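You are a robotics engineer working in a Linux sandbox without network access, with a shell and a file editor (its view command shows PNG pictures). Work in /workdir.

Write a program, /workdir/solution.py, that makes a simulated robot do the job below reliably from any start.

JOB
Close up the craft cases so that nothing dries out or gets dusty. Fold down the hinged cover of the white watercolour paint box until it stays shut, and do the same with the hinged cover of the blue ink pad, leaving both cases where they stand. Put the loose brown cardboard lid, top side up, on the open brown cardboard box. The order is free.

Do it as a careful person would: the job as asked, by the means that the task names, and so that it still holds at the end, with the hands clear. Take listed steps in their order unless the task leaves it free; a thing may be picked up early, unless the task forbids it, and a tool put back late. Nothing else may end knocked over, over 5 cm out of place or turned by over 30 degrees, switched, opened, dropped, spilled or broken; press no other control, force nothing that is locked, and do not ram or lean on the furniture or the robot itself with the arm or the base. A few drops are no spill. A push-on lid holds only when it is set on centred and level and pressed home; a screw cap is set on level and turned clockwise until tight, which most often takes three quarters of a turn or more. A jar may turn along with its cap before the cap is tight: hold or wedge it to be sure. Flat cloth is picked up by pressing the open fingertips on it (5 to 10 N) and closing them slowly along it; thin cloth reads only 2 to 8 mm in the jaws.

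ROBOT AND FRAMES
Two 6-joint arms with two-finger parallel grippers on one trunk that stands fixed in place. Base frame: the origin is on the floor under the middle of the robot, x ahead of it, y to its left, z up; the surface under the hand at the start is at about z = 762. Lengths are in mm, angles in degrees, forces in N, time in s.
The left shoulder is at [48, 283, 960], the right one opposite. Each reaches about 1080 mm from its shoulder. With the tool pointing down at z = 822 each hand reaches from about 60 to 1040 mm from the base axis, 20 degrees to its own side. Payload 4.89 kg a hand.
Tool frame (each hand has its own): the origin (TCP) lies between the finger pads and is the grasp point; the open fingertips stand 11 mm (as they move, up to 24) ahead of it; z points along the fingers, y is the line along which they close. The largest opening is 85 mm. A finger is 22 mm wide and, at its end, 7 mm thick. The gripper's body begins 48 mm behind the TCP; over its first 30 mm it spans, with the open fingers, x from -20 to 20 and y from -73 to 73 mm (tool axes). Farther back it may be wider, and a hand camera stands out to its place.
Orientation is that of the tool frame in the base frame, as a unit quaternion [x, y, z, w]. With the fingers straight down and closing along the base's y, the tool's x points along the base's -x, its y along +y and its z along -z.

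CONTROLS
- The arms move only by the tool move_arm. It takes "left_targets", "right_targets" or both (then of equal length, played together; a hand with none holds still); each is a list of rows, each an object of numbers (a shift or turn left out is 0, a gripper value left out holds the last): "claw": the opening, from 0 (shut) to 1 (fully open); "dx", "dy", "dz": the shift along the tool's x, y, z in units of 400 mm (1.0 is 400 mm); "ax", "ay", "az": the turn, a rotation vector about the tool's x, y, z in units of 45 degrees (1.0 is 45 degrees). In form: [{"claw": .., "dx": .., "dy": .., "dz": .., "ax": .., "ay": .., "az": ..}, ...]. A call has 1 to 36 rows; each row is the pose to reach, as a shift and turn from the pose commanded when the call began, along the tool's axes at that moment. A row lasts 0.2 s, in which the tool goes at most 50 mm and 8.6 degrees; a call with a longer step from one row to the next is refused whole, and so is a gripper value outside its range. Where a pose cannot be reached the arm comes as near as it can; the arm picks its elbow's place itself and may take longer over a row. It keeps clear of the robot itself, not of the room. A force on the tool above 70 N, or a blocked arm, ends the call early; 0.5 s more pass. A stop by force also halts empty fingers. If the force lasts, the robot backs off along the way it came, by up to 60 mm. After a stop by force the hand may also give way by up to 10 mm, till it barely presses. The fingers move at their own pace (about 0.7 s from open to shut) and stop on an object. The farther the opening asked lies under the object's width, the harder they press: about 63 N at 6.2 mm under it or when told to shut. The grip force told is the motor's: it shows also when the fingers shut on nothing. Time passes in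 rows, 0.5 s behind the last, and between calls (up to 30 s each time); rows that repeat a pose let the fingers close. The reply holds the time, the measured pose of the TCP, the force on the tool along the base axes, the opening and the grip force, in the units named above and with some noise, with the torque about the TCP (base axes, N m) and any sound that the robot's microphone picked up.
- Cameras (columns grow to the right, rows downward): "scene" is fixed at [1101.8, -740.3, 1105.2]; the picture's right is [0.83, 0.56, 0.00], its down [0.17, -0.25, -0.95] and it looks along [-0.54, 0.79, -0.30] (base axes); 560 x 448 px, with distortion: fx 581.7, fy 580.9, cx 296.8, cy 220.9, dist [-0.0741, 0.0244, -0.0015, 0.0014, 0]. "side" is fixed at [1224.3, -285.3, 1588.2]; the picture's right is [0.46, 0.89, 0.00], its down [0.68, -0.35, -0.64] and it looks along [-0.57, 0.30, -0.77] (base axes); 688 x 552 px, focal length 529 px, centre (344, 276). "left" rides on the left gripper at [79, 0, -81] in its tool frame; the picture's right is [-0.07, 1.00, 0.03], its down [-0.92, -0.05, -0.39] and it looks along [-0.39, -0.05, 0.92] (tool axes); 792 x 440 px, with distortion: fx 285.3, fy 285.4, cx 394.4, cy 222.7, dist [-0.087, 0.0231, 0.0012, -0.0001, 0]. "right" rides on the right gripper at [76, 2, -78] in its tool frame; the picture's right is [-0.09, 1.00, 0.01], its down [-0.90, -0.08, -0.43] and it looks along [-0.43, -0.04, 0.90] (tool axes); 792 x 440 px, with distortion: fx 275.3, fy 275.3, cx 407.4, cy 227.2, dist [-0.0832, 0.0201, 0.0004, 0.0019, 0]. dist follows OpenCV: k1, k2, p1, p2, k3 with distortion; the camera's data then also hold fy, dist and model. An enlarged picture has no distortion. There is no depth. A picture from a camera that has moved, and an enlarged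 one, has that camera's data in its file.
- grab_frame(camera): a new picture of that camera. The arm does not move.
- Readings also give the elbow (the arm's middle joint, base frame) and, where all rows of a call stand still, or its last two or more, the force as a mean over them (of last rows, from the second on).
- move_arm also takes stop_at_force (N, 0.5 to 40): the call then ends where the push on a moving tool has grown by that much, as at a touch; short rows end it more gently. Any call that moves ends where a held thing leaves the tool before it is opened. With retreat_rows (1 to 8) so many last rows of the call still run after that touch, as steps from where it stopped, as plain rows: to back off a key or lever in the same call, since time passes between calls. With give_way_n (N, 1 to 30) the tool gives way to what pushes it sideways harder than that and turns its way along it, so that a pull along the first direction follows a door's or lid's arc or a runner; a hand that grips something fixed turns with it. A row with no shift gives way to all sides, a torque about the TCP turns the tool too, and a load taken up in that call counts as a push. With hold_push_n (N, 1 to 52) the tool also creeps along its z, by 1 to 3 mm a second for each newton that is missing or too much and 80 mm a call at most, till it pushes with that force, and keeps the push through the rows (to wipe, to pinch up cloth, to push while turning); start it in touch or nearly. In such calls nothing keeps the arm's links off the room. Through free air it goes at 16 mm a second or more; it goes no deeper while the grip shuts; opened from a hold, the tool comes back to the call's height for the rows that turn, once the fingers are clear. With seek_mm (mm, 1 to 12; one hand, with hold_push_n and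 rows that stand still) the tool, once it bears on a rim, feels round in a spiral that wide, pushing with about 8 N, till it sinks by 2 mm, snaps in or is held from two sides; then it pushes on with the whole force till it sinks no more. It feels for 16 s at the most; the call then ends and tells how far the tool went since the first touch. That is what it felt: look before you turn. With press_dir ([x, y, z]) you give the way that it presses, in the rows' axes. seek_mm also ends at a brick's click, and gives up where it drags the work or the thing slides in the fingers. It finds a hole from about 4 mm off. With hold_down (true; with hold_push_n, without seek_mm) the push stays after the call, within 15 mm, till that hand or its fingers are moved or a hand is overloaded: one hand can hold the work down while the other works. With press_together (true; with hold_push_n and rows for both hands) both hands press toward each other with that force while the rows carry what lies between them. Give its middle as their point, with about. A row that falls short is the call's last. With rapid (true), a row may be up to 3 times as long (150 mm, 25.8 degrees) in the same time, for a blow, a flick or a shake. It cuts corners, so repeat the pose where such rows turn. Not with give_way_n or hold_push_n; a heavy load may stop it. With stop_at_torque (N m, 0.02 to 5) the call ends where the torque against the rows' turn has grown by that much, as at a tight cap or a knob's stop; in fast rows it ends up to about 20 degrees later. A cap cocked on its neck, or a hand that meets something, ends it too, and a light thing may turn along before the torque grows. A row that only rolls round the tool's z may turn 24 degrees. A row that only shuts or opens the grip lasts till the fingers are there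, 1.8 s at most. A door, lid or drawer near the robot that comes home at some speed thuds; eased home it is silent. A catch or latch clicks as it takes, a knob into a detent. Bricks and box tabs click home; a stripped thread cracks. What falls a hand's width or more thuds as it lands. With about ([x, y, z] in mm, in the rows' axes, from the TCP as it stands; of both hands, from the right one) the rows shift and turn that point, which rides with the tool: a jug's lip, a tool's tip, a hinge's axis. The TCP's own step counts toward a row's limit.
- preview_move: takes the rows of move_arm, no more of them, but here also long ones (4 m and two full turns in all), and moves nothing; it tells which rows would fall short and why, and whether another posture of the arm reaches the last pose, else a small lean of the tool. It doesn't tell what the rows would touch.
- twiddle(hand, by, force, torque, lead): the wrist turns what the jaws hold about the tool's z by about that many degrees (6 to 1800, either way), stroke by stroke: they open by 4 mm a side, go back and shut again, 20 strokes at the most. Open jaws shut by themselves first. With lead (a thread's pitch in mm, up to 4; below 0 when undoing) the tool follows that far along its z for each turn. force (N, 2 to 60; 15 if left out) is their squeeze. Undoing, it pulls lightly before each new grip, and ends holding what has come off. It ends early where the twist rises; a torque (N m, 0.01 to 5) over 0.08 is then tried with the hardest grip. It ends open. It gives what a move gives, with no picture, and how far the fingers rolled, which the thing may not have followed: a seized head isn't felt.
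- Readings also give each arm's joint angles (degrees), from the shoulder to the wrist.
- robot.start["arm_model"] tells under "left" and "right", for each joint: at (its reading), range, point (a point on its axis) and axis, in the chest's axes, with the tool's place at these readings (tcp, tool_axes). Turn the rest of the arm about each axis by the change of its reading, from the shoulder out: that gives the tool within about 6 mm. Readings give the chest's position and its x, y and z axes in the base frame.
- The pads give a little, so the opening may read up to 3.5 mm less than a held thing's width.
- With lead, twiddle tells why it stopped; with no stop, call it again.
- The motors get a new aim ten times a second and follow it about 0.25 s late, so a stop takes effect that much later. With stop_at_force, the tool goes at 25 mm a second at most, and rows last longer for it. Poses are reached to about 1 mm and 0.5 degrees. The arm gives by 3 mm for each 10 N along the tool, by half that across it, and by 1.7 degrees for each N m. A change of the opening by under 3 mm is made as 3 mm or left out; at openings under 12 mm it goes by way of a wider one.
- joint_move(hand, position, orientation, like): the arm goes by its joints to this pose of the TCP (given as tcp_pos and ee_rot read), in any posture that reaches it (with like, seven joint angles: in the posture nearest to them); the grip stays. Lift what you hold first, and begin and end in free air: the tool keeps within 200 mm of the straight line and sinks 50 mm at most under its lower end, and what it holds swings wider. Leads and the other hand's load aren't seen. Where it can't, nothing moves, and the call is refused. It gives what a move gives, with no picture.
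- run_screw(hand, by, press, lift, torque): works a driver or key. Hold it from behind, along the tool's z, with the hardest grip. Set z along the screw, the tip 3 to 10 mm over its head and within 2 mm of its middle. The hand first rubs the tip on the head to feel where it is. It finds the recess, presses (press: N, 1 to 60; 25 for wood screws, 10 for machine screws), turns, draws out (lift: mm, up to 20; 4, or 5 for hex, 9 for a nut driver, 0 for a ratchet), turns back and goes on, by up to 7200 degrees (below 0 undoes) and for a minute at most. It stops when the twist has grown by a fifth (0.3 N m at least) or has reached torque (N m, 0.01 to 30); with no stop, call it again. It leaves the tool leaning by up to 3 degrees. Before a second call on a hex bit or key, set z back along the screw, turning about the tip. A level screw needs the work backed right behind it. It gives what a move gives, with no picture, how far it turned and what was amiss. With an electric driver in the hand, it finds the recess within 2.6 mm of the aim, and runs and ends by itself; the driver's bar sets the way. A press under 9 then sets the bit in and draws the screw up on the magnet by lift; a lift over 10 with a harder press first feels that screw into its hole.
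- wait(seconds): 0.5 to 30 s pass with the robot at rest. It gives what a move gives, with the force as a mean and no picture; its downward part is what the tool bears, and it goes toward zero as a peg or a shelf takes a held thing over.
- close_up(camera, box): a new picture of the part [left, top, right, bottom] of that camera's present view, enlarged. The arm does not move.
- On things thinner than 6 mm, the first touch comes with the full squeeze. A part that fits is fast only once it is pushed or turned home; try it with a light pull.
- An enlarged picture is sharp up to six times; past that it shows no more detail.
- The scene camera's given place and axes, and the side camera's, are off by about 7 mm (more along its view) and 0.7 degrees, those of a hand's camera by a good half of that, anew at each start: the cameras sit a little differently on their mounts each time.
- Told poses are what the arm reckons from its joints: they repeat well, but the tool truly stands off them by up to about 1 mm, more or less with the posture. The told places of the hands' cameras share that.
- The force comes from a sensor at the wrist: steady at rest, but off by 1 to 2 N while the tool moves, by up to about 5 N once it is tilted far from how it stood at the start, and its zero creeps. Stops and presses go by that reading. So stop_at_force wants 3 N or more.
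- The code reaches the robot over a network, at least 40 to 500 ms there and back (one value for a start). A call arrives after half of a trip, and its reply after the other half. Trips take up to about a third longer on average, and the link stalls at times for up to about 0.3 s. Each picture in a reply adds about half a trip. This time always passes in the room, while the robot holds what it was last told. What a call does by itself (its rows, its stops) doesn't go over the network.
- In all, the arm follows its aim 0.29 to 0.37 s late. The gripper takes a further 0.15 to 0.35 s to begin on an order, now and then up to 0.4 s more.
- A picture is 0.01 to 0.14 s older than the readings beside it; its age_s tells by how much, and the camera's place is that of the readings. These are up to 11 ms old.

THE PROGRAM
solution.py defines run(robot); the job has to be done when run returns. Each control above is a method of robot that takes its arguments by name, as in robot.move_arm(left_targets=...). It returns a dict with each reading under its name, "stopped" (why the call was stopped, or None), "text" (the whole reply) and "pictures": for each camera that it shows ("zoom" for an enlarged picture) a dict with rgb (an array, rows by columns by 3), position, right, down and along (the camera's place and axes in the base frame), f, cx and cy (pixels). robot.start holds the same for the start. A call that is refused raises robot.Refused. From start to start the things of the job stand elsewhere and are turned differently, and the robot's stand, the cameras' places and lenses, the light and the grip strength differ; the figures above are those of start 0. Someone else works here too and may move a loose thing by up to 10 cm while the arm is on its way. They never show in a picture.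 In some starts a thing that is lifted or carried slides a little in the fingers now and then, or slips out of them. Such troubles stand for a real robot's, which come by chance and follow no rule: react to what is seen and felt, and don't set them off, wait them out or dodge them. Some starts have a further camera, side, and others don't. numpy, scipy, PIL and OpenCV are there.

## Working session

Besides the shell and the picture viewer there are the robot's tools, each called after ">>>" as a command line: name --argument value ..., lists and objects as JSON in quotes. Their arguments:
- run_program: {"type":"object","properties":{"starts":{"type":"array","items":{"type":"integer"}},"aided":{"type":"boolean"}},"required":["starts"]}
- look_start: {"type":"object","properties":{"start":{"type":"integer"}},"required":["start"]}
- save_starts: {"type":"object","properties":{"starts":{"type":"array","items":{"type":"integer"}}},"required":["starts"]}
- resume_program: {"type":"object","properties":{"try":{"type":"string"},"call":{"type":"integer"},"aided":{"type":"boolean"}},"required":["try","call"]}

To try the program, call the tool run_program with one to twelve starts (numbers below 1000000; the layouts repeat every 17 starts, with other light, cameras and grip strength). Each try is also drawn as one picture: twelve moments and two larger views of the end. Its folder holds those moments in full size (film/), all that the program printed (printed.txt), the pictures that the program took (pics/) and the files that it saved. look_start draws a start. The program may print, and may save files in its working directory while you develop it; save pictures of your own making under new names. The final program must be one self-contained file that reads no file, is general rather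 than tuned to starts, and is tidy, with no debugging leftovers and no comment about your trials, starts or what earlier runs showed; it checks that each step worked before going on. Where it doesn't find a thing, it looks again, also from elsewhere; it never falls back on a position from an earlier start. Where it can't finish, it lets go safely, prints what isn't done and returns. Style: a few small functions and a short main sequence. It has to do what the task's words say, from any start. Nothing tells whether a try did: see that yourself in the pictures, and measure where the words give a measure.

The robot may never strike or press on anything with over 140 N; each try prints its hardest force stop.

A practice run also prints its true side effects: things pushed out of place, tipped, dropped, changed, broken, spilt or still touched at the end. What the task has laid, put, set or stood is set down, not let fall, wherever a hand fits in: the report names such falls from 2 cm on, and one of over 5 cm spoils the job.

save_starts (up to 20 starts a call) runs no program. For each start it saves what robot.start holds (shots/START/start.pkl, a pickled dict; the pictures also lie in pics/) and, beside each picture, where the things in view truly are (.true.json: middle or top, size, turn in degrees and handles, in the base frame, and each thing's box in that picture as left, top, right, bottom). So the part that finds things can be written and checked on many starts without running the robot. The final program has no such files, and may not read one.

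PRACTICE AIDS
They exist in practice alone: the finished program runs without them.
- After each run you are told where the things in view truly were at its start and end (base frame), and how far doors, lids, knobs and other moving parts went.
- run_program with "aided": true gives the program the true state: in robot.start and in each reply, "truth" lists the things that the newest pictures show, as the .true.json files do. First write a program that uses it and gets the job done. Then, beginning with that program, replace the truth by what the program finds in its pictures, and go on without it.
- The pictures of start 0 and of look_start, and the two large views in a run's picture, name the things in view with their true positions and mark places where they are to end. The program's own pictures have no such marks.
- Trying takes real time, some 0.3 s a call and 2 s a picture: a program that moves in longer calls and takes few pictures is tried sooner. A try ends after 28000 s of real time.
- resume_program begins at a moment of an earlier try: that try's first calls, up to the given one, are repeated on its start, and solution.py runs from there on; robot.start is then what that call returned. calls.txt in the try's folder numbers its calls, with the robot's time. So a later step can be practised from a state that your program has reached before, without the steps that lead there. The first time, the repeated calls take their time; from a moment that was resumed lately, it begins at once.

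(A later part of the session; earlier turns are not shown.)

>>> run_program --starts '[8513,11900,11901,11902,11903,11904,11905,11906,11907]'

```text
start 8513: the program ran to its end; ended at 406 s after 170 calls; force stops 0; side effects: none; picture: runs/051_start8513/film.png
truly, at the start (base frame, mm): gift box lid middle [749.0, 541.0, 761.0], turned -47.0 degrees; gift box middle [751.0, 304.0, 773.0], turned 52.0 degrees; ink pad lid middle [853.0, -276.0, 796.0], turned to 100.2 degrees (shut 0.0, open 180.0); paint box lid middle [844.0, -26.0, 792.0], turned to 100.2 degrees (shut 0.0, open 180.0); ink pad middle [806.0, -277.0, 760.0], turned -89.0 degrees; felt pen middle [913.0, 384.0, 760.0], turned -170.0 degrees; pen cap middle [923.0, 330.0, 759.0], turned -170.0 degrees; paint box middle [803.0, -27.0, 759.0], turned -89.0 degrees; glue cap middle [1025.0, -344.0, 827.0], turned -89.0 degrees; paper circle middle [961.0, -425.0, 753.0], its own corners [[942.0, -406.0, 753.0], [942.0, -444.0, 753.0], [980.0, -443.0, 753.0], [980.0, -405.0, 753.0]], 100% lying open; peg's sprung half middle [1081.0, 353.0, 764.0], turned to -0.0 degrees (shut 0.0, open 14.0); glue stick middle [1025.0, -344.0, 796.0], turned -89.0 degrees; clothes peg middle [1077.0, 358.0, 758.0], turned -51.0 degrees
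truly, at the end (base frame, mm): gift box lid middle [750.0, 304.0, 789.0], turned 52.0 degrees; gift box middle [751.0, 304.0, 773.0], turned 52.0 degrees; ink pad lid middle [807.0, -277.0, 767.0], turned to -0.0 degrees (shut 0.0, open 180.0); paint box lid middle [803.0, -27.0, 766.0], turned to -0.0 degrees (shut 0.0, open 180.0)
truly, parts that move: ink pad lid turns from 0 (shut) to 180 (open) degrees: 100.2 at the start, -0 to 101.1 on the way, -0 at the end; paint box lid turns from 0 (shut) to 180 (open) degrees: 100.2 at the start, -0 to 102.4 on the way, -0 at the end; peg's sprung half turns from 0 (shut) to 14 (open) degrees: -0 at the start, -0 to -0 on the way, -0 at the end; lamp head turns from -20 (shut) to 70 (open) degrees: 27.6 at the start, 27.6 to 27.6 on the way, 27.6 at the end; glue stick knob turns from 0 (shut) to 360 (open) degrees: -0 at the start, -0 to -0 on the way, -0 at the end; lamp switch turns from -12 (shut) to 12 (open) degrees: 12 at the start, 12 to 12 on the way, 12 at the end; peg's sprung half turns from 0 (shut) to 14 (open) degrees: -0 at the start, -0 to -0 on the way, -0 at the end; peg's sprung half turns from 0 (shut) to 14 (open) degrees: -0 at the start, -0 to -0 on the way, -0 at the end
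Looking again: the cardboard lid is not where it was expected.

start 11900: the program ran to its end; ended at 304 s after 135 calls; force stops 0; side effects: none; picture: runs/051_start11900/film.png
truly, at the start (base frame, mm): gift box lid middle [809.0, 428.0, 770.0], turned -82.0 degrees; gift box middle [818.0, 58.0, 782.0], turned -8.0 degrees; ink pad lid middle [832.0, -368.0, 805.0], turned to 100.2 degrees (shut 0.0, open 180.0); paint box lid middle [850.0, -118.0, 803.0], turned to 100.5 degrees (shut 0.0, open 180.0); ink pad middle [786.0, -364.0, 769.0], turned -95.0 degrees; paper circle middle [926.0, -526.0, 763.0], its own corners [[909.0, -505.0, 763.0], [906.0, -543.0, 763.0], [943.0, -546.0, 763.0], [947.0, -509.0, 763.0]], 100% lying open; paper slip middle [906.0, -645.0, 763.0], its own corners [[870.0, -592.0, 763.0], [869.0, -697.0, 763.0], [943.0, -698.0, 763.0], [944.0, -593.0, 763.0]], 100% lying open; glue cap middle [997.0, -452.0, 836.0], turned -95.0 degrees; glue stick middle [997.0, -452.0, 805.0], turned -95.0 degrees; glue stick knob middle [997.0, -452.0, 768.0], turned to -0.0 degrees (shut 0.0, open 360.0); paint box middle [806.0, -115.0, 768.0], turned -95.0 degrees
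truly, at the end (base frame, mm): gift box lid middle [819.0, 57.0, 798.0], turned -8.0 degrees; gift box middle [818.0, 58.0, 782.0], turned -8.0 degrees; ink pad lid middle [786.0, -364.0, 776.0], turned to -0.0 degrees (shut 0.0, open 180.0); paint box lid middle [806.0, -115.0, 776.0], turned to -0.0 degrees (shut 0.0, open 180.0); ink pad middle [787.0, -364.0, 769.0], turned -95.0 degrees
truly, parts that move: ink pad lid turns from 0 (shut) to 180 (open) degrees: 100.2 at the start, -0 to 101.2 on the way, -0 at the end; paint box lid turns from 0 (shut) to 180 (open) degrees: 100.5 at the start, -0 to 101.4 on the way, -0 at the end; glue stick knob turns from 0 (shut) to 360 (open) degrees: -0 at the start, -0 to -0 on the way, -0 at the end; peg's sprung half turns from 0 (shut) to 14 (open) degrees: -0 at the start, -0 to -0 on the way, -0 at the end; lamp head turns from -20 (shut) to 70 (open) degrees: 27.6 at the start, 27.6 to 27.6 on the way, 27.6 at the end; lamp switch turns from -12 (shut) to 12 (open) degrees: 12 at the start, 12 to 12 on the way, 12 at the end; peg's sprung half turns from 0 (shut) to 14 (open) degrees: -0 at the start, -0 to -0 on the way, -0 at the end; peg's sprung half turns from 0 (shut) to 14 (open) degrees: -0 at the start, -0 to -0 on the way, -0 at the end

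start 11901: the program ran to its end; ended at 351 s after 143 calls; force stops 0; side effects: none; picture: runs/051_start11901/film.png
truly, at the start (base frame, mm): gift box lid middle [810.0, 596.0, 776.0], turned -128.0 degrees; gift box middle [714.0, 382.0, 788.0], turned -125.0 degrees; ink pad lid middle [873.0, -247.0, 811.0], turned to 100.2 degrees (shut 0.0, open 180.0); paint box lid middle [846.0, 1.0, 808.0], turned to 100.4 degrees (shut 0.0, open 180.0); ink pad middle [826.0, -252.0, 775.0], turned -85.0 degrees; paper circle middle [992.0, -387.0, 769.0], its own corners [[972.0, -370.0, 769.0], [975.0, -408.0, 769.0], [1013.0, -404.0, 769.0], [1010.0, -366.0, 769.0]], 100% lying open; glue cap middle [1050.0, -301.0, 842.0], turned -85.0 degrees; glue stick middle [1050.0, -301.0, 811.0], turned -85.0 degrees; paint box middle [803.0, -3.0, 774.0], turned -85.0 degrees; paper slip middle [994.0, -507.0, 769.0], its own corners [[949.0, -461.0, 769.0], [966.0, -565.0, 769.0], [1039.0, -553.0, 769.0], [1022.0, -449.0, 769.0]], 100% lying open; glue stick knob middle [1050.0, -301.0, 774.0], turned to -0.0 degrees (shut 0.0, open 360.0)
truly, at the end (base frame, mm): gift box lid middle [716.0, 382.0, 804.0], turned -125.0 degrees; gift box middle [715.0, 382.0, 788.0], turned -125.0 degrees; ink pad lid middle [827.0, -252.0, 782.0], turned to -0.0 degrees (shut 0.0, open 180.0); paint box lid middle [802.0, -3.0, 782.0], turned to -0.0 degrees (shut 0.0, open 180.0)
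truly, parts that move: ink pad lid turns from 0 (shut) to 180 (open) degrees: 100.2 at the start, -0 to 101.1 on the way, -0 at the end; paint box lid turns from 0 (shut) to 180 (open) degrees: 100.4 at the start, -0 to 102.6 on the way, -0 at the end; glue stick knob turns from 0 (shut) to 360 (open) degrees: -0 at the start, -0 to -0 on the way, -0 at the end; lamp head turns from -20 (shut) to 70 (open) degrees: 27.6 at the start, 27.6 to 27.6 on the way, 27.6 at the end; lamp switch turns from -12 (shut) to 12 (open) degrees: 12 at the start, 12 to 12 on the way, 12 at the end; peg's sprung half turns from 0 (shut) to 14 (open) degrees: -0 at the start, -0 to -0 on the way, -0 at the end; peg's sprung half turns from 0 (shut) to 14 (open) degrees: -0 at the start, -0 to -0 on the way, -0 at the end; peg's sprung half turns from 0 (shut) to 14 (open) degrees: -0 at the start, -0 to -0 on the way, -0 at the end

start 11902: the program ran to its end; ended at 320 s after 142 calls; force stops 0; side effects: none; picture: runs/051_start11902/film.png
truly, at the start (base frame, mm): gift box lid middle [704.0, 306.0, 777.0], turned -85.0 degrees; gift box middle [647.0, -20.0, 789.0], turned -177.0 degrees; ink pad lid middle [851.0, -276.0, 812.0], turned to 100.2 degrees (shut 0.0, open 180.0); paint box lid middle [823.0, -27.0, 806.0], turned to 100.2 degrees (shut 0.0, open 180.0); paint box middle [783.0, -30.0, 774.0], turned -85.0 degrees; ink pad middle [804.0, -280.0, 776.0], turned -85.0 degrees; pen cap middle [877.0, 334.0, 775.0], turned -166.0 degrees; felt pen middle [864.0, 387.0, 775.0], turned -166.0 degrees; peg's sprung half middle [938.0, 321.0, 779.0], turned to -0.0 degrees (shut 0.0, open 14.0); clothes peg middle [940.0, 327.0, 773.0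], turned -103.0 degrees; folded paper strip middle [1003.0, 6.0, 772.0], its own corners [[899.0, -30.0, 769.0], [1049.0, 3.0, 771.0], [1077.0, 39.0, 772.0], [895.0, -3.0, 769.0]], 94% lying open; paper strip middle [1035.0, 150.0, 770.0], its own corners [[1184.0, 150.0, 770.0], [888.0, 175.0, 771.0], [886.0, 148.0, 770.0], [1181.0, 125.0, 770.0]], 100% lying open; glue cap middle [1027.0, -331.0, 843.0], turned -85.0 degrees; paper circle middle [969.0, -416.0, 769.0], its own corners [[948.0, -399.0, 769.0], [952.0, -437.0, 769.0], [990.0, -434.0, 769.0], [986.0, -396.0, 769.0]], 100% lying open; paper strip middle [1026.0, 223.0, 770.0], its own corners [[1167.0, 265.0, 770.0], [879.0, 203.0, 770.0], [885.0, 178.0, 771.0], [1176.0, 240.0, 769.0]], 100% lying open; paper strip middle [1037.0, 159.0, 769.0], its own corners [[1184.0, 183.0, 771.0], [888.0, 160.0, 769.0], [890.0, 134.0, 770.0], [1186.0, 161.0, 771.0]], 100% lying open
truly, at the end (base frame, mm): gift box lid middle [649.0, -21.0, 805.0], turned 3.0 degrees; gift box middle [648.0, -21.0, 789.0], turned -177.0 degrees; ink pad lid middle [806.0, -280.0, 782.0], turned to -0.0 degrees (shut 0.0, open 180.0); paint box lid middle [783.0, -30.0, 781.0], turned to -0.0 degrees (shut 0.0, open 180.0)
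truly, parts that move: ink pad lid turns from 0 (shut) to 180 (open) degrees: 100.2 at the start, -0 to 100.5 on the way, -0 at the end; paint box lid turns from 0 (shut) to 180 (open) degrees: 100.2 at the start, -0 to 100.5 on the way, -0 at the end; peg's sprung half turns from 0 (shut) to 14 (open) degrees: -0 at the start, -0 to -0 on the way, -0 at the end; lamp head turns from -20 (shut) to 70 (open) degrees: 27.6 at the start, 27.6 to 27.6 on the way, 27.6 at the end; glue stick knob turns from 0 (shut) to 360 (open) degrees: -0 at the start, -0 to -0 on the way, -0 at the end; peg's sprung half turns from 0 (shut) to 14 (open) degrees: -0 at the start, -0 to -0 on the way, -0 at the end; peg's sprung half turns from 0 (shut) to 14 (open) degrees: -0 at the start, -0 to -0 on the way, -0 at the end; lamp switch turns from -12 (shut) to 12 (open) degrees: 12 at the start, 12 to 12 on the way, 12 at the end

start 11903: the program ran to its end; ended at 325 s after 143 calls; force stops 0; side effects: none; picture: runs/051_start11903/film.png
truly, at the start (base frame, mm): gift box lid middle [804.0, 513.0, 768.0], turned -127.0 degrees; gift box middle [634.0, 218.0, 780.0], turned 57.0 degrees; ink pad lid middle [822.0, -348.0, 802.0], turned to 100.2 degrees (shut 0.0, open 180.0); paint box lid middle [830.0, -98.0, 801.0], turned to 100.8 degrees (shut 0.0, open 180.0); ink pad middle [775.0, -346.0, 766.0], turned -92.0 degrees; paper circle middle [923.0, -502.0, 760.0], its own corners [[905.0, -482.0, 760.0], [903.0, -520.0, 760.0], [941.0, -522.0, 760.0], [943.0, -484.0, 760.0]], 100% lying open; glue cap middle [991.0, -424.0, 834.0], turned -92.0 degrees; glue stick middle [991.0, -424.0, 803.0], turned -92.0 degrees; paint box middle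 [785.0, -97.0, 765.0], turned -92.0 degrees; pen cap middle [922.0, 254.0, 766.0], turned -173.0 degrees; glue stick knob middle [991.0, -424.0, 766.0], turned to -0.0 degrees (shut 0.0, open 360.0); felt pen middle [915.0, 308.0, 766.0], turned -173.0 degrees; paper slip middle [908.0, -621.0, 760.0], its own corners [[870.0, -570.0, 760.0], [873.0, -675.0, 760.0], [947.0, -673.0, 760.0], [944.0, -568.0, 760.0]], 100% lying open
truly, at the end (base frame, mm): gift box lid middle [636.0, 218.0, 796.0], turned -124.0 degrees; gift box middle [636.0, 217.0, 780.0], turned 56.0 degrees; ink pad lid middle [775.0, -347.0, 773.0], turned to -0.0 degrees (shut 0.0, open 180.0); paint box lid middle [785.0, -96.0, 773.0], turned to -0.0 degrees (shut 0.0, open 180.0); ink pad middle [777.0, -347.0, 766.0], turned -92.0 degrees
truly, parts that move: ink pad lid turns from 0 (shut) to 180 (open) degrees: 100.2 at the start, -0 to 100.2 on the way, -0 at the end; paint box lid turns from 0 (shut) to 180 (open) degrees: 100.8 at the start, -0 to 101.1 on the way, -0 at the end; glue stick knob turns from 0 (shut) to 360 (open) degrees: -0 at the start, -0 to -0 on the way, -0 at the end; lamp head turns from -20 (shut) to 70 (open) degrees: 27.6 at the start, 27.6 to 27.6 on the way, 27.6 at the end; peg's sprung half turns from 0 (shut) to 14 (open) degrees: -0 at the start, -0 to -0 on the way, -0 at the end; lamp switch turns from -12 (shut) to 12 (open) degrees: 12 at the start, 12 to 12 on the way, 12 at the end; peg's sprung half turns from 0 (shut) to 14 (open) degrees: -0 at the start, -0 to -0 on the way, -0 at the end; peg's sprung half turns from 0 (shut) to 14 (open) degrees: -0 at the start, -0 to -0 on the way, -0 at the end

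start 11904: the program ran to its end; ended at 307 s after 137 calls; force stops 0; side effects: none; picture: runs/051_start11904/film.png
truly, at the start (base frame, mm): gift box lid middle [802.0, 302.0, 764.0], turned 9.0 degrees; gift box middle [780.0, 129.0, 776.0], turned -160.0 degrees; ink pad lid middle [813.0, -334.0, 799.0], turned to 100.2 degrees (shut 0.0, open 180.0); paint box lid middle [819.0, -84.0, 798.0], turned to 101.2 degrees (shut 0.0, open 180.0); ink pad middle [766.0, -333.0, 763.0], turned -91.0 degrees; pen cap middle [905.0, 270.0, 762.0], turned -172.0 degrees; felt pen middle [897.0, 323.0, 762.0], turned -172.0 degrees; paint box middle [772.0, -83.0, 762.0], turned -91.0 degrees; glue cap middle [982.0, -408.0, 830.0], turned -91.0 degrees; paper circle middle [916.0, -486.0, 756.0], its own corners [[897.0, -467.0, 756.0], [896.0, -505.0, 756.0], [934.0, -506.0, 756.0], [935.0, -468.0, 756.0]], 100% lying open; glue stick middle [982.0, -408.0, 799.0], turned -91.0 degrees
truly, at the end (base frame, mm): gift box lid middle [782.0, 129.0, 792.0], turned 20.0 degrees; gift box middle [782.0, 129.0, 776.0], turned -161.0 degrees; ink pad lid middle [767.0, -333.0, 769.0], turned to -0.0 degrees (shut 0.0, open 180.0); paint box lid middle [773.0, -83.0, 770.0], turned to -0.0 degrees (shut 0.0, open 180.0)
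truly, parts that move: ink pad lid turns from 0 (shut) to 180 (open) degrees: 100.2 at the start, -0 to 100.9 on the way, -0 at the end; paint box lid turns from 0 (shut) to 180 (open) degrees: 101.2 at the start, -0 to 102.6 on the way, -0 at the end; lamp head turns from -20 (shut) to 70 (open) degrees: 27.6 at the start, 27.6 to 27.6 on the way, 27.6 at the end; glue stick knob turns from 0 (shut) to 360 (open) degrees: -0 at the start, -0 to -0 on the way, -0 at the end; peg's sprung half turns from 0 (shut) to 14 (open) degrees: -0 at the start, -0 to -0 on the way, -0 at the end; lamp switch turns from -12 (shut) to 12 (open) degrees: 12 at the start, 12 to 12 on the way, 12 at the end; peg's sprung half turns from 0 (shut) to 14 (open) degrees: -0 at the start, -0 to -0 on the way, -0 at the end; peg's sprung half turns from 0 (shut) to 14 (open) degrees: -0 at the start, -0 to -0 on the way, -0 at the end

start 11905: the program ran to its end; ended at 372 s after 157 calls; force stops 0; side effects: none; picture: runs/051_start11905/film.png
truly, at the start (base frame, mm): gift box lid middle [631.0, 419.0, 775.0], turned 3.0 degrees; gift box middle [741.0, 207.0, 787.0], turned 82.0 degrees; ink pad lid middle [797.0, -325.0, 810.0], turned to 100.2 degrees (shut 0.0, open 180.0); paint box lid middle [785.0, -76.0, 804.0], turned to 100.2 degrees (shut 0.0, open 180.0); ink pad middle [750.0, -326.0, 774.0], turned -89.0 degrees; paint box middle [744.0, -77.0, 772.0], turned -89.0 degrees; pen cap middle [861.0, 282.0, 773.0], turned -170.0 degrees
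truly, at the end (base frame, mm): gift box lid middle [740.0, 208.0, 803.0], turned -98.0 degrees; gift box middle [741.0, 207.0, 787.0], turned 82.0 degrees; ink pad lid middle [751.0, -328.0, 780.0], turned to -0.0 degrees (shut 0.0, open 180.0); paint box lid middle [744.0, -77.0, 779.0], turned to -0.0 degrees (shut 0.0, open 180.0); ink pad middle [752.0, -328.0, 774.0], turned -88.0 degrees
truly, parts that move: ink pad lid turns from 0 (shut) to 180 (open) degrees: 100.2 at the start, -0 to 100.9 on the way, -0 at the end; paint box lid turns from 0 (shut) to 180 (open) degrees: 100.2 at the start, -0 to 101.1 on the way, -0 at the end; glue stick knob turns from 0 (shut) to 360 (open) degrees: -0 at the start, -0 to -0 on the way, -0 at the end; lamp head turns from -20 (shut) to 70 (open) degrees: 27.6 at the start, 27.6 to 27.6 on the way, 27.6 at the end; lamp switch turns from -12 (shut) to 12 (open) degrees: 12 at the start, 12 to 12 on the way, 12 at the end; peg's sprung half turns from 0 (shut) to 14 (open) degrees: -0 at the start, -0 to -0 on the way, -0 at the end; peg's sprung half turns from 0 (shut) to 14 (open) degrees: -0 at the start, -0 to -0 on the way, -0 at the end; peg's sprung half turns from 0 (shut) to 14 (open) degrees: -0 at the start, -0 to -0 on the way, -0 at the end
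Looking again: the cardboard lid is not where it was expected.

start 11906: the program ran to its end; ended at 300 s after 137 calls; force stops 0; side effects: none; picture: runs/051_start11906/film.png
truly, at the start (base frame, mm): gift box lid middle [744.0, 450.0, 774.0], turned -176.0 degrees; gift box middle [609.0, 86.0, 786.0], turned -110.0 degrees; ink pad lid middle [810.0, -237.0, 809.0], turned to 100.2 degrees (shut 0.0, open 180.0); paint box lid middle [798.0, 13.0, 807.0], turned to 100.6 degrees (shut 0.0, open 180.0); pen cap middle [864.0, 371.0, 772.0], turned -169.0 degrees; ink pad middle [763.0, -239.0, 773.0], turned -88.0 degrees; felt pen middle [853.0, 424.0, 772.0], turned -169.0 degrees; paint box middle [753.0, 11.0, 772.0], turned -88.0 degrees; peg's sprung half middle [927.0, 409.0, 777.0], turned to -0.0 degrees (shut 0.0, open 14.0); clothes peg middle [923.0, 413.0, 770.0], turned -49.0 degrees; paper strip middle [1008.0, 253.0, 767.0], its own corners [[1150.0, 289.0, 767.0], [859.0, 240.0, 767.0], [865.0, 214.0, 769.0], [1158.0, 263.0, 767.0]], 100% lying open; paper strip middle [1007.0, 271.0, 767.0], its own corners [[1144.0, 325.0, 767.0], [862.0, 243.0, 767.0], [870.0, 218.0, 766.0], [1151.0, 299.0, 767.0]], 100% lying open; paper strip middle [1014.0, 244.0, 767.0], its own corners [[1162.0, 258.0, 767.0], [865.0, 251.0, 768.0], [866.0, 226.0, 768.0], [1163.0, 236.0, 767.0]], 100% lying open; paper strip middle [1015.0, 217.0, 767.0], its own corners [[1163.0, 234.0, 767.0], [866.0, 225.0, 767.0], [867.0, 199.0, 767.0], [1164.0, 208.0, 767.0]], 100% lying open; paper strip middle [1013.0, 180.0, 767.0], its own corners [[1162.0, 174.0, 768.0], [868.0, 212.0, 768.0], [864.0, 185.0, 767.0], [1158.0, 148.0, 768.0]],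 100% lying open; paper strip middle [1016.0, 189.0, 767.0], its own corners [[1164.0, 206.0, 769.0], [867.0, 196.0, 767.0], [868.0, 170.0, 767.0], [1164.0, 184.0, 769.0]], 100% lying open
truly, at the end (base frame, mm): gift box lid middle [608.0, 86.0, 802.0], turned 70.0 degrees; gift box middle [609.0, 86.0, 786.0], turned -110.0 degrees; ink pad lid middle [764.0, -240.0, 779.0], turned to -0.0 degrees (shut 0.0, open 180.0); paint box lid middle [753.0, 11.0, 780.0], turned to -0.0 degrees (shut 0.0, open 180.0)
truly, parts that move: ink pad lid turns from 0 (shut) to 180 (open) degrees: 100.2 at the start, -0 to 100.6 on the way, -0 at the end; paint box lid turns from 0 (shut) to 180 (open) degrees: 100.6 at the start, -0 to 102 on the way, -0 at the end; peg's sprung half turns from 0 (shut) to 14 (open) degrees: -0 at the start, -0 to -0 on the way, -0 at the end; lamp head turns from -20 (shut) to 70 (open) degrees: 27.6 at the start, 27.6 to 27.6 on the way, 27.6 at the end; glue stick knob turns from 0 (shut) to 360 (open) degrees: -0 at the start, -0 to -0 on the way, -0 at the end; peg's sprung half turns from 0 (shut) to 14 (open) degrees: -0 at the start, -0 to -0 on the way, -0 at the end; peg's sprung half turns from 0 (shut) to 14 (open) degrees: -0 at the start, -0 to -0 on the way, -0 at the end; lamp switch turns from -12 (shut) to 12 (open) degrees: 12 at the start, 12 to 12 on the way, 12 at the end

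start 11907: the program ran to its end; ended at 336 s after 135 calls; force stops 0; side effects: none; picture: runs/051_start11907/film.png
truly, at the start (base frame, mm): gift box lid middle [586.0, 379.0, 764.0], turned -62.0 degrees; gift box middle [639.0, 82.0, 776.0], turned 87.0 degrees; ink pad lid middle [831.0, -191.0, 799.0], turned to 100.2 degrees (shut 0.0, open 180.0); paint box lid middle [799.0, 57.0, 797.0], turned to 100.5 degrees (shut 0.0, open 180.0); ink pad middle [785.0, -197.0, 763.0], turned -83.0 degrees; paint box middle [754.0, 51.0, 762.0], turned -83.0 degrees; paper circle middle [954.0, -327.0, 756.0], its own corners [[933.0, -311.0, 756.0], [938.0, -348.0, 756.0], [976.0, -344.0, 756.0], [971.0, -306.0, 756.0]], 100% lying open; glue cap middle [1009.0, -240.0, 830.0], turned -83.0 degrees; paper slip middle [959.0, -448.0, 756.0], its own corners [[913.0, -403.0, 756.0], [933.0, -506.0, 756.0], [1005.0, -492.0, 756.0], [985.0, -389.0, 756.0]], 100% lying open
truly, at the end (base frame, mm): gift box lid middle [640.0, 81.0, 792.0], turned -91.0 degrees; gift box middle [640.0, 80.0, 776.0], turned 89.0 degrees; ink pad lid middle [784.0, -197.0, 769.0], turned to -0.0 degrees (shut 0.0, open 180.0); paint box lid middle [754.0, 51.0, 769.0], turned to -0.0 degrees (shut 0.0, open 180.0)
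truly, parts that move: ink pad lid turns from 0 (shut) to 180 (open) degrees: 100.2 at the start, -0 to 101.4 on the way, -0 at the end; paint box lid turns from 0 (shut) to 180 (open) degrees: 100.5 at the start, -0 to 102 on the way, -0 at the end; lamp head turns from -20 (shut) to 70 (open) degrees: 27.6 at the start, 27.6 to 27.6 on the way, 27.6 at the end; peg's sprung half turns from 0 (shut) to 14 (open) degrees: -0 at the start, -0 to -0 on the way, -0 at the end; glue stick knob turns from 0 (shut) to 360 (open) degrees: -0 at the start, -0 to -0 on the way, -0 at the end; peg's sprung half turns from 0 (shut) to 14 (open) degrees: -0 at the start, -0 to -0 on the way, -0 at the end; peg's sprung half turns from 0 (shut) to 14 (open) degrees: -0 at the start, -0 to -0 on the way, -0 at the end
```

>>> run_program --starts '[11908,11909,11910,11911,11912,11913,11914,11915,11916]'

```text
start 11908: the program ran to its end; ended at 286 s after 131 calls; force stops 0; side effects: none; picture: runs/052_start11908/film.png
truly, at the start (base frame, mm): gift box lid middle [814.0, 330.0, 766.0], turned 23.0 degrees; gift box middle [749.0, 430.0, 778.0], turned -178.0 degrees; ink pad lid middle [885.0, -237.0, 801.0], turned to 100.2 degrees (shut 0.0, open 180.0); paint box lid middle [862.0, 12.0, 798.0], turned to 100.4 degrees (shut 0.0, open 180.0); ink pad middle [839.0, -241.0, 765.0], turned -85.0 degrees
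truly, at the end (base frame, mm): gift box lid middle [750.0, 430.0, 794.0], turned 1.0 degrees; gift box middle [750.0, 430.0, 778.0], turned -179.0 degrees; ink pad lid middle [839.0, -241.0, 771.0], turned to -0.0 degrees (shut 0.0, open 180.0); paint box lid middle [818.0, 8.0, 771.0], turned to -0.0 degrees (shut 0.0, open 180.0)
truly, parts that move: ink pad lid turns from 0 (shut) to 180 (open) degrees: 100.2 at the start, -0 to 101 on the way, -0 at the end; paint box lid turns from 0 (shut) to 180 (open) degrees: 100.4 at the start, -0 to 101.6 on the way, -0 at the end; lamp head turns from -20 (shut) to 70 (open) degrees: 27.6 at the start, 27.6 to 27.6 on the way, 27.6 at the end; glue stick knob turns from 0 (shut) to 360 (open) degrees: -0 at the start, -0 to -0 on the way, -0 at the end; peg's sprung half turns from 0 (shut) to 14 (open) degrees: -0 at the start, -0 to -0 on the way, -0 at the end; peg's sprung half turns from 0 (shut) to 14 (open) degrees: -0 at the start, -0 to -0 on the way, -0 at the end; peg's sprung half turns from 0 (shut) to 14 (open) degrees: -0 at the start, -0 to -0 on the way, -0 at the end; lamp switch turns from -12 (shut) to 12 (open) degrees: 12 at the start, 12 to 12 on the way, 12 at the end

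start 11909: the program ran to its end; ended at 324 s after 139 calls; force stops 0; side effects: none; picture: runs/052_start11909/film.png
truly, at the start (base frame, mm): gift box lid middle [733.0, 422.0, 768.0], turned 2.0 degrees; gift box middle [804.0, 106.0, 780.0], turned -16.0 degrees; ink pad lid middle [775.0, -387.0, 803.0], turned to 100.2 degrees (shut 0.0, open 180.0); paint box lid middle [792.0, -138.0, 800.0], turned to 100.5 degrees (shut 0.0, open 180.0); ink pad middle [729.0, -383.0, 767.0], turned -94.0 degrees; pen cap middle [900.0, 210.0, 766.0], turned -176.0 degrees; felt pen middle [896.0, 264.0, 766.0], turned -176.0 degrees; paint box middle [748.0, -134.0, 766.0], turned -94.0 degrees; paper circle middle [870.0, -545.0, 760.0], its own corners [[852.0, -524.0, 760.0], [849.0, -562.0, 760.0], [887.0, -565.0, 760.0], [890.0, -527.0, 760.0]], 100% lying open
truly, at the end (base frame, mm): gift box lid middle [804.0, 107.0, 796.0], turned -15.0 degrees; gift box middle [804.0, 107.0, 780.0], turned -15.0 degrees; ink pad lid middle [730.0, -384.0, 773.0], turned to -0.0 degrees (shut 0.0, open 180.0); paint box lid middle [749.0, -134.0, 773.0], turned to -0.0 degrees (shut 0.0, open 180.0); ink pad middle [731.0, -384.0, 767.0], turned -94.0 degrees
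truly, parts that move: ink pad lid turns from 0 (shut) to 180 (open) degrees: 100.2 at the start, -0 to 101.1 on the way, -0 at the end; paint box lid turns from 0 (shut) to 180 (open) degrees: 100.5 at the start, -0 to 101.9 on the way, -0 at the end; glue stick knob turns from 0 (shut) to 360 (open) degrees: -0 at the start, -0 to -0 on the way, -0 at the end; lamp head turns from -20 (shut) to 70 (open) degrees: 27.6 at the start, 27.6 to 27.6 on the way, 27.6 at the end; peg's sprung half turns from 0 (shut) to 14 (open) degrees: -0 at the start, -0 to -0 on the way, -0 at the end; lamp switch turns from -12 (shut) to 12 (open) degrees: 12 at the start, 12 to 12 on the way, 12 at the end; peg's sprung half turns from 0 (shut) to 14 (open) degrees: -0 at the start, -0 to -0 on the way, -0 at the end; peg's sprung half turns from 0 (shut) to 14 (open) degrees: -0 at the start, -0 to -0 on the way, -0 at the end

start 11910: the program ran to its end; ended at 341 s after 143 calls; force stops 0; side effects: none; picture: runs/052_start11910/film.png
truly, at the start (base frame, mm): gift box lid middle [721.0, 344.0, 774.0], turned -67.0 degrees; gift box middle [735.0, 178.0, 786.0], turned -104.0 degrees; ink pad lid middle [793.0, -358.0, 809.0], turned to 100.2 degrees (shut 0.0, open 180.0); paint box lid middle [812.0, -108.0, 804.0], turned to 100.2 degrees (shut 0.0, open 180.0); ink pad middle [747.0, -353.0, 773.0], turned -96.0 degrees; pen cap middle [932.0, 237.0, 772.0], turned -177.0 degrees; felt pen middle [928.0, 291.0, 772.0], turned -177.0 degrees; paint box middle [772.0, -104.0, 771.0], turned -96.0 degrees
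truly, at the end (base frame, mm): gift box lid middle [734.0, 178.0, 802.0], turned -104.0 degrees; gift box middle [735.0, 178.0, 786.0], turned -104.0 degrees; ink pad lid middle [748.0, -353.0, 780.0], turned to -0.0 degrees (shut 0.0, open 180.0); paint box lid middle [772.0, -105.0, 779.0], turned to -0.0 degrees (shut 0.0, open 180.0); ink pad middle [749.0, -354.0, 773.0], turned -95.0 degrees
truly, parts that move: ink pad lid turns from 0 (shut) to 180 (open) degrees: 100.2 at the start, -0 to 101 on the way, -0 at the end; paint box lid turns from 0 (shut) to 180 (open) degrees: 100.2 at the start, -0 to 102.2 on the way, -0 at the end; glue stick knob turns from 0 (shut) to 360 (open) degrees: -0 at the start, -0 to -0 on the way, -0 at the end; lamp head turns from -20 (shut) to 70 (open) degrees: 27.6 at the start, 27.6 to 27.6 on the way, 27.6 at the end; lamp switch turns from -12 (shut) to 12 (open) degrees: 12 at the start, 12 to 12 on the way, 12 at the end; peg's sprung half turns from 0 (shut) to 14 (open) degrees: -0 at the start, -0 to -0 on the way, -0 at the end; peg's sprung half turns from 0 (shut) to 14 (open) degrees: -0 at the start, -0 to -0 on the way, -0 at the end; peg's sprung half turns from 0 (shut) to 14 (open) degrees: -0 at the start, -0 to -0 on the way, -0 at the end

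start 11911: the program ran to its end; ended at 316 s after 135 calls; force stops 0; side effects: none; picture: runs/052_start11911/film.png
truly, at the start (base frame, mm): gift box lid middle [690.0, 427.0, 773.0], turned 103.0 degrees; gift box middle [677.0, 197.0, 785.0], turned 57.0 degrees; ink pad lid middle [895.0, -242.0, 808.0], turned to 100.2 degrees (shut 0.0, open 180.0); paint box lid middle [865.0, 7.0, 805.0], turned to 100.5 degrees (shut 0.0, open 180.0); ink pad middle [848.0, -247.0, 772.0], turned -84.0 degrees; paint box middle [821.0, 2.0, 770.0], turned -84.0 degrees
truly, at the end (base frame, mm): gift box lid middle [676.0, 197.0, 801.0], turned 57.0 degrees; gift box middle [677.0, 197.0, 785.0], turned 57.0 degrees; ink pad lid middle [849.0, -247.0, 778.0], turned to -0.0 degrees (shut 0.0, open 180.0); paint box lid middle [821.0, 2.0, 778.0], turned to -0.0 degrees (shut 0.0, open 180.0)
truly, parts that move: ink pad lid turns from 0 (shut) to 180 (open) degrees: 100.2 at the start, -0 to 101.2 on the way, -0 at the end; paint box lid turns from 0 (shut) to 180 (open) degrees: 100.5 at the start, -0 to 101.9 on the way, -0 at the end; lamp head turns from -20 (shut) to 70 (open) degrees: 27.6 at the start, 27.6 to 27.6 on the way, 27.6 at the end; glue stick knob turns from 0 (shut) to 360 (open) degrees: -0 at the start, -0 to -0 on the way, -0 at the end; peg's sprung half turns from 0 (shut) to 14 (open) degrees: -0 at the start, -0 to -0 on the way, -0 at the end; peg's sprung half turns from 0 (shut) to 14 (open) degrees: -0 at the start, -0 to -0 on the way, -0 at the end; lamp switch turns from -12 (shut) to 12 (open) degrees: 12 at the start, 12 to 12 on the way, 12 at the end; peg's sprung half turns from 0 (shut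) to 14 (open) degrees: -0 at the start, -0 to -0 on the way, -0 at the end

start 11912: the program ran to its end; ended at 309 s after 136 calls; force stops 0; side effects: none; picture: runs/052_start11912/film.png
truly, at the start (base frame, mm): gift box lid middle [699.0, 158.0, 764.0], turned 152.0 degrees; gift box middle [612.0, -79.0, 776.0], turned 27.0 degrees; ink pad lid middle [773.0, -371.0, 799.0], turned to 100.2 degrees (shut 0.0, open 180.0); paint box lid middle [780.0, -121.0, 795.0], turned to 100.3 degrees (shut 0.0, open 180.0); ink pad middle [727.0, -369.0, 763.0], turned -93.0 degrees; glue cap middle [941.0, -449.0, 830.0], turned -93.0 degrees; paper circle middle [873.0, -526.0, 756.0], its own corners [[855.0, -506.0, 756.0], [853.0, -544.0, 756.0], [891.0, -545.0, 756.0], [893.0, -507.0, 756.0]], 100% lying open; paint box middle [738.0, -119.0, 762.0], turned -93.0 degrees; glue stick middle [941.0, -449.0, 799.0], turned -93.0 degrees; glue stick knob middle [941.0, -449.0, 762.0], turned to -0.0 degrees (shut 0.0, open 360.0); paper slip middle [858.0, -645.0, 756.0], its own corners [[819.0, -594.0, 756.0], [822.0, -698.0, 756.0], [896.0, -697.0, 756.0], [893.0, -592.0, 756.0]], 100% lying open
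truly, at the end (base frame, mm): gift box lid middle [613.0, -80.0, 792.0], turned -153.0 degrees; gift box middle [613.0, -79.0, 776.0], turned 27.0 degrees; ink pad lid middle [728.0, -370.0, 770.0], turned to -0.0 degrees (shut 0.0, open 180.0); paint box lid middle [738.0, -119.0, 769.0], turned to -0.0 degrees (shut 0.0, open 180.0); ink pad middle [729.0, -370.0, 763.0], turned -92.0 degrees
truly, parts that move: ink pad lid turns from 0 (shut) to 180 (open) degrees: 100.2 at the start, -0 to 101.3 on the way, -0 at the end; paint box lid turns from 0 (shut) to 180 (open) degrees: 100.3 at the start, -0 to 102 on the way, -0 at the end; glue stick knob turns from 0 (shut) to 360 (open) degrees: -0 at the start, -0 to -0 on the way, -0 at the end; lamp head turns from -20 (shut) to 70 (open) degrees: 27.6 at the start, 27.6 to 27.6 on the way, 27.6 at the end; peg's sprung half turns from 0 (shut) to 14 (open) degrees: -0 at the start, -0 to -0 on the way, -0 at the end

start 11913: the program ran to its end; ended at 350 s after 167 calls; force stops 0; side effects: none; picture: runs/052_start11913/film.png
truly, at the start (base frame, mm): gift box lid middle [749.0, 541.0, 761.0], turned -47.0 degrees; gift box middle [751.0, 304.0, 773.0], turned 52.0 degrees; ink pad lid middle [853.0, -276.0, 796.0], turned to 100.2 degrees (shut 0.0, open 180.0); paint box lid middle [844.0, -26.0, 792.0], turned to 100.2 degrees (shut 0.0, open 180.0); ink pad middle [806.0, -277.0, 760.0], turned -89.0 degrees; glue cap middle [1025.0, -344.0, 827.0], turned -89.0 degrees; paper circle middle [961.0, -425.0, 753.0], its own corners [[942.0, -406.0, 753.0], [942.0, -444.0, 753.0], [980.0, -443.0, 753.0], [980.0, -405.0, 753.0]], 100% lying open; glue stick middle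 [1025.0, -344.0, 796.0], turned -89.0 degrees; glue stick knob middle [1025.0, -344.0, 759.0], turned to -0.0 degrees (shut 0.0, open 360.0); paint box middle [803.0, -27.0, 759.0], turned -89.0 degrees; paper slip middle [952.0, -545.0, 753.0], its own corners [[911.0, -495.0, 753.0], [920.0, -600.0, 753.0], [994.0, -594.0, 753.0], [985.0, -489.0, 753.0]], 100% lying open; paper strip middle [1070.0, -169.0, 754.0], its own corners [[1161.0, -49.0, 754.0], [961.0, -271.0, 754.0], [980.0, -289.0, 754.0], [1179.0, -67.0, 754.0]], 100% lying open
truly, at the end (base frame, mm): gift box lid middle [755.0, 306.0, 789.0], turned 52.0 degrees; gift box middle [756.0, 305.0, 773.0], turned 51.0 degrees; ink pad lid middle [806.0, -276.0, 767.0], turned to -0.0 degrees (shut 0.0, open 180.0); paint box lid middle [802.0, -27.0, 766.0], turned to -0.0 degrees (shut 0.0, open 180.0)
truly, parts that move: ink pad lid turns from 0 (shut) to 180 (open) degrees: 100.2 at the start, -0 to 101.5 on the way, -0 at the end; paint box lid turns from 0 (shut) to 180 (open) degrees: 100.2 at the start, -0 to 101.6 on the way, -0 at the end; glue stick knob turns from 0 (shut) to 360 (open) degrees: -0 at the start, -0 to -0 on the way, -0 at the end; lamp head turns from -20 (shut) to 70 (open) degrees: 27.6 at the start, 27.6 to 27.6 on the way, 27.6 at the end; lamp switch turns from -12 (shut) to 12 (open) degrees: 12 at the start, 12 to 12 on the way, 12 at the end; peg's sprung half turns from 0 (shut) to 14 (open) degrees: -0 at the start, -0 to -0 on the way, -0 at the end; peg's sprung half turns from 0 (shut) to 14 (open) degrees: -0 at the start, -0 to -0 on the way, -0 at the end; peg's sprung half turns from 0 (shut) to 14 (open) degrees: -0 at the start, -0 to -0 on the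 way, -0 at the end

start 11914: the program ran to its end; ended at 307 s after 143 calls; force stops 0; side effects: none; picture: runs/052_start11914/film.png
truly, at the start (base frame, mm): gift box lid middle [640.0, 603.0, 763.0], turned -117.0 degrees; gift box middle [551.0, 238.0, 775.0], turned -166.0 degrees; ink pad lid middle [794.0, -195.0, 798.0], turned to 100.2 degrees (shut 0.0, open 180.0); paint box lid middle [770.0, 54.0, 793.0], turned to 100.2 degrees (shut 0.0, open 180.0); ink pad middle [748.0, -198.0, 762.0], turned -86.0 degrees; pen cap middle [827.0, 415.0, 761.0], turned -167.0 degrees; felt pen middle [814.0, 467.0, 761.0], turned -167.0 degrees; paper circle middle [911.0, -336.0, 755.0], its own corners [[891.0, -319.0, 755.0], [894.0, -357.0, 755.0], [932.0, -354.0, 755.0], [929.0, -316.0, 755.0]], 100% lying open; glue cap middle [970.0, -252.0, 829.0], turned -86.0 degrees; peg's sprung half middle [931.0, 474.0, 767.0], turned to -0.0 degrees (shut 0.0, open 14.0); glue stick middle [970.0, -252.0, 798.0], turned -86.0 degrees; clothes peg middle [929.0, 480.0, 760.0], turned -75.0 degrees; paper slip middle [910.0, -457.0, 755.0], its own corners [[866.0, -410.0, 755.0], [881.0, -514.0, 755.0], [955.0, -503.0, 755.0], [939.0, -400.0, 755.0]], 100% lying open; glue stick knob middle [970.0, -252.0, 761.0], turned to -0.0 degrees (shut 0.0, open 360.0); paper strip middle [973.0, 320.0, 755.0], its own corners [[1108.0, 379.0, 756.0], [830.0, 287.0, 756.0], [838.0, 262.0, 755.0], [1117.0, 353.0, 756.0]], 100% lying open; paper strip middle [975.0, 302.0, 756.0], its own corners [[1116.0, 343.0, 756.0], [827.0, 284.0, 756.0], [833.0, 258.0, 758.0], [1124.0, 317.0, 755.0]], 100% lying open
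truly, at the end (base frame, mm): gift box lid middle [552.0, 238.0, 791.0], turned -168.0 degrees; gift box middle [553.0, 238.0, 775.0], turned -167.0 degrees; ink pad lid middle [748.0, -200.0, 768.0], turned to -0.0 degrees (shut 0.0, open 180.0); paint box lid middle [729.0, 51.0, 768.0], turned to -0.0 degrees (shut 0.0, open 180.0); felt pen middle [814.0, 467.0, 761.0], turned -167.0 degrees
truly, parts that move: ink pad lid turns from 0 (shut) to 180 (open) degrees: 100.2 at the start, -0 to 100.8 on the way, -0 at the end; paint box lid turns from 0 (shut) to 180 (open) degrees: 100.2 at the start, -0 to 100.5 on the way, -0 at the end; peg's sprung half turns from 0 (shut) to 14 (open) degrees: -0 at the start, -0 to -0 on the way, -0 at the end; glue stick knob turns from 0 (shut) to 360 (open) degrees: -0 at the start, -0 to -0 on the way, -0 at the end; lamp head turns from -20 (shut) to 70 (open) degrees: 27.6 at the start, 27.6 to 27.6 on the way, 27.6 at the end; lamp switch turns from -12 (shut) to 12 (open) degrees: 12 at the start, 12 to 12 on the way, 12 at the end; peg's sprung half turns from 0 (shut) to 14 (open) degrees: -0 at the start, -0 to -0 on the way, -0 at the end; peg's sprung half turns from 0 (shut) to 14 (open) degrees: -0 at the start, -0 to -0 on the way, -0 at the end

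start 11915: the program ran to its end; ended at 482 s after 232 calls; force stops 0; side effects: none; picture: runs/052_start11915/film.png
truly, at the start (base frame, mm): gift box lid middle [793.0, 414.0, 777.0], turned 85.0 degrees; gift box middle [665.0, 72.0, 789.0], turned -62.0 degrees; ink pad lid middle [791.0, -345.0, 812.0], turned to 100.2 degrees (shut 0.0, open 180.0); paint box lid middle [800.0, -95.0, 808.0], turned to 100.3 degrees (shut 0.0, open 180.0); ink pad middle [745.0, -342.0, 776.0], turned -93.0 degrees; pen cap middle [900.0, 256.0, 775.0], turned -174.0 degrees; felt pen middle [894.0, 310.0, 775.0], turned -174.0 degrees; paint box middle [757.0, -93.0, 774.0], turned -93.0 degrees
truly, at the end (base frame, mm): gift box lid middle [661.0, 62.0, 805.0], turned -58.0 degrees; gift box middle [661.0, 63.0, 789.0], turned -58.0 degrees; ink pad lid middle [744.0, -342.0, 782.0], turned to -0.0 degrees (shut 0.0, open 180.0); paint box lid middle [757.0, -93.0, 782.0], turned to -0.0 degrees (shut 0.0, open 180.0); ink pad middle [745.0, -342.0, 776.0], turned -93.0 degrees
truly, parts that move: ink pad lid turns from 0 (shut) to 180 (open) degrees: 100.2 at the start, -0 to 101.5 on the way, -0 at the end; paint box lid turns from 0 (shut) to 180 (open) degrees: 100.3 at the start, -0 to 102.1 on the way, -0 at the end; glue stick knob turns from 0 (shut) to 360 (open) degrees: -0 at the start, -0 to -0 on the way, -0 at the end; peg's sprung half turns from 0 (shut) to 14 (open) degrees: -0 at the start, -0 to -0 on the way, -0 at the end; lamp switch turns from -12 (shut) to 12 (open) degrees: 12 at the start, 12 to 12 on the way, 12 at the end; peg's sprung half turns from 0 (shut) to 14 (open) degrees: -0 at the start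, -0 to -0 on the way, -0 at the end; peg's sprung half turns from 0 (shut) to 14 (open) degrees: -0 at the start, -0 to -0 on the way, -0 at the end; lamp head turns from -20 (shut) to 70 (open) degrees: 27.6 at the start, 27.6 to 27.6 on the way, 27.6 at the end
Looking again: the cardboard lid is not where it was expected.
Looking again: the hand met resistance, lost its hold or could not reach.
Looking again: the cardboard lid is not where it was expected.

start 11916: the program ran to its end; ended at 418 s after 207 calls; force stops 0; side effects: none; picture: runs/052_start11916/film.png
truly, at the start (base frame, mm): gift box lid middle [768.0, 294.0, 774.0], turned -52.0 degrees; gift box middle [715.0, 80.0, 786.0], turned 137.0 degrees; ink pad lid middle [740.0, -370.0, 809.0], turned to 100.2 degrees (shut 0.0, open 180.0); paint box lid middle [763.0, -121.0, 809.0], turned to 101.4 degrees (shut 0.0, open 180.0); ink pad middle [693.0, -366.0, 773.0], turned -95.0 degrees; paint box middle [716.0, -117.0, 772.0], turned -95.0 degrees; glue cap middle [904.0, -455.0, 840.0], turned -95.0 degrees; glue stick middle [904.0, -455.0, 809.0], turned -95.0 degrees; paper circle middle [832.0, -529.0, 767.0], its own corners [[815.0, -508.0, 767.0], [811.0, -546.0, 767.0], [849.0, -550.0, 767.0], [852.0, -512.0, 767.0]], 100% lying open; pen cap middle [872.0, 226.0, 772.0], turned -176.0 degrees; glue stick knob middle [904.0, -455.0, 772.0], turned to -0.0 degrees (shut 0.0, open 360.0); felt pen middle [868.0, 280.0, 773.0], turned -176.0 degrees
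truly, at the end (base frame, mm): gift box lid middle [718.0, 72.0, 802.0], turned -41.0 degrees; gift box middle [717.0, 72.0, 786.0], turned 138.0 degrees; ink pad lid middle [693.0, -366.0, 780.0], turned to -0.0 degrees (shut 0.0, open 180.0); paint box lid middle [716.0, -116.0, 781.0], turned to -0.0 degrees (shut 0.0, open 180.0); ink pad middle [694.0, -366.0, 773.0], turned -95.0 degrees
truly, parts that move: ink pad lid turns from 0 (shut) to 180 (open) degrees: 100.2 at the start, -0 to 100.9 on the way, -0 at the end; paint box lid turns from 0 (shut) to 180 (open) degrees: 101.4 at the start, -0 to 102.1 on the way, -0 at the end; glue stick knob turns from 0 (shut) to 360 (open) degrees: -0 at the start, -0 to -0 on the way, -0 at the end; lamp head turns from -20 (shut) to 70 (open) degrees: 27.6 at the start, 27.6 to 27.6 on the way, 27.6 at the end; peg's sprung half turns from 0 (shut) to 14 (open) degrees: -0 at the start, -0 to -0 on the way, -0 at the end; lamp switch turns from -12 (shut) to 12 (open) degrees: 12 at the start, 12 to 12 on the way, 12 at the end; peg's sprung half turns from 0 (shut) to 14 (open) degrees: -0 at the start, -0 to -0 on the way, -0 at the end; peg's sprung half turns from 0 (shut) to 14 (open) degrees: -0 at the start, -0 to -0 on the way, -0 at the end
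```

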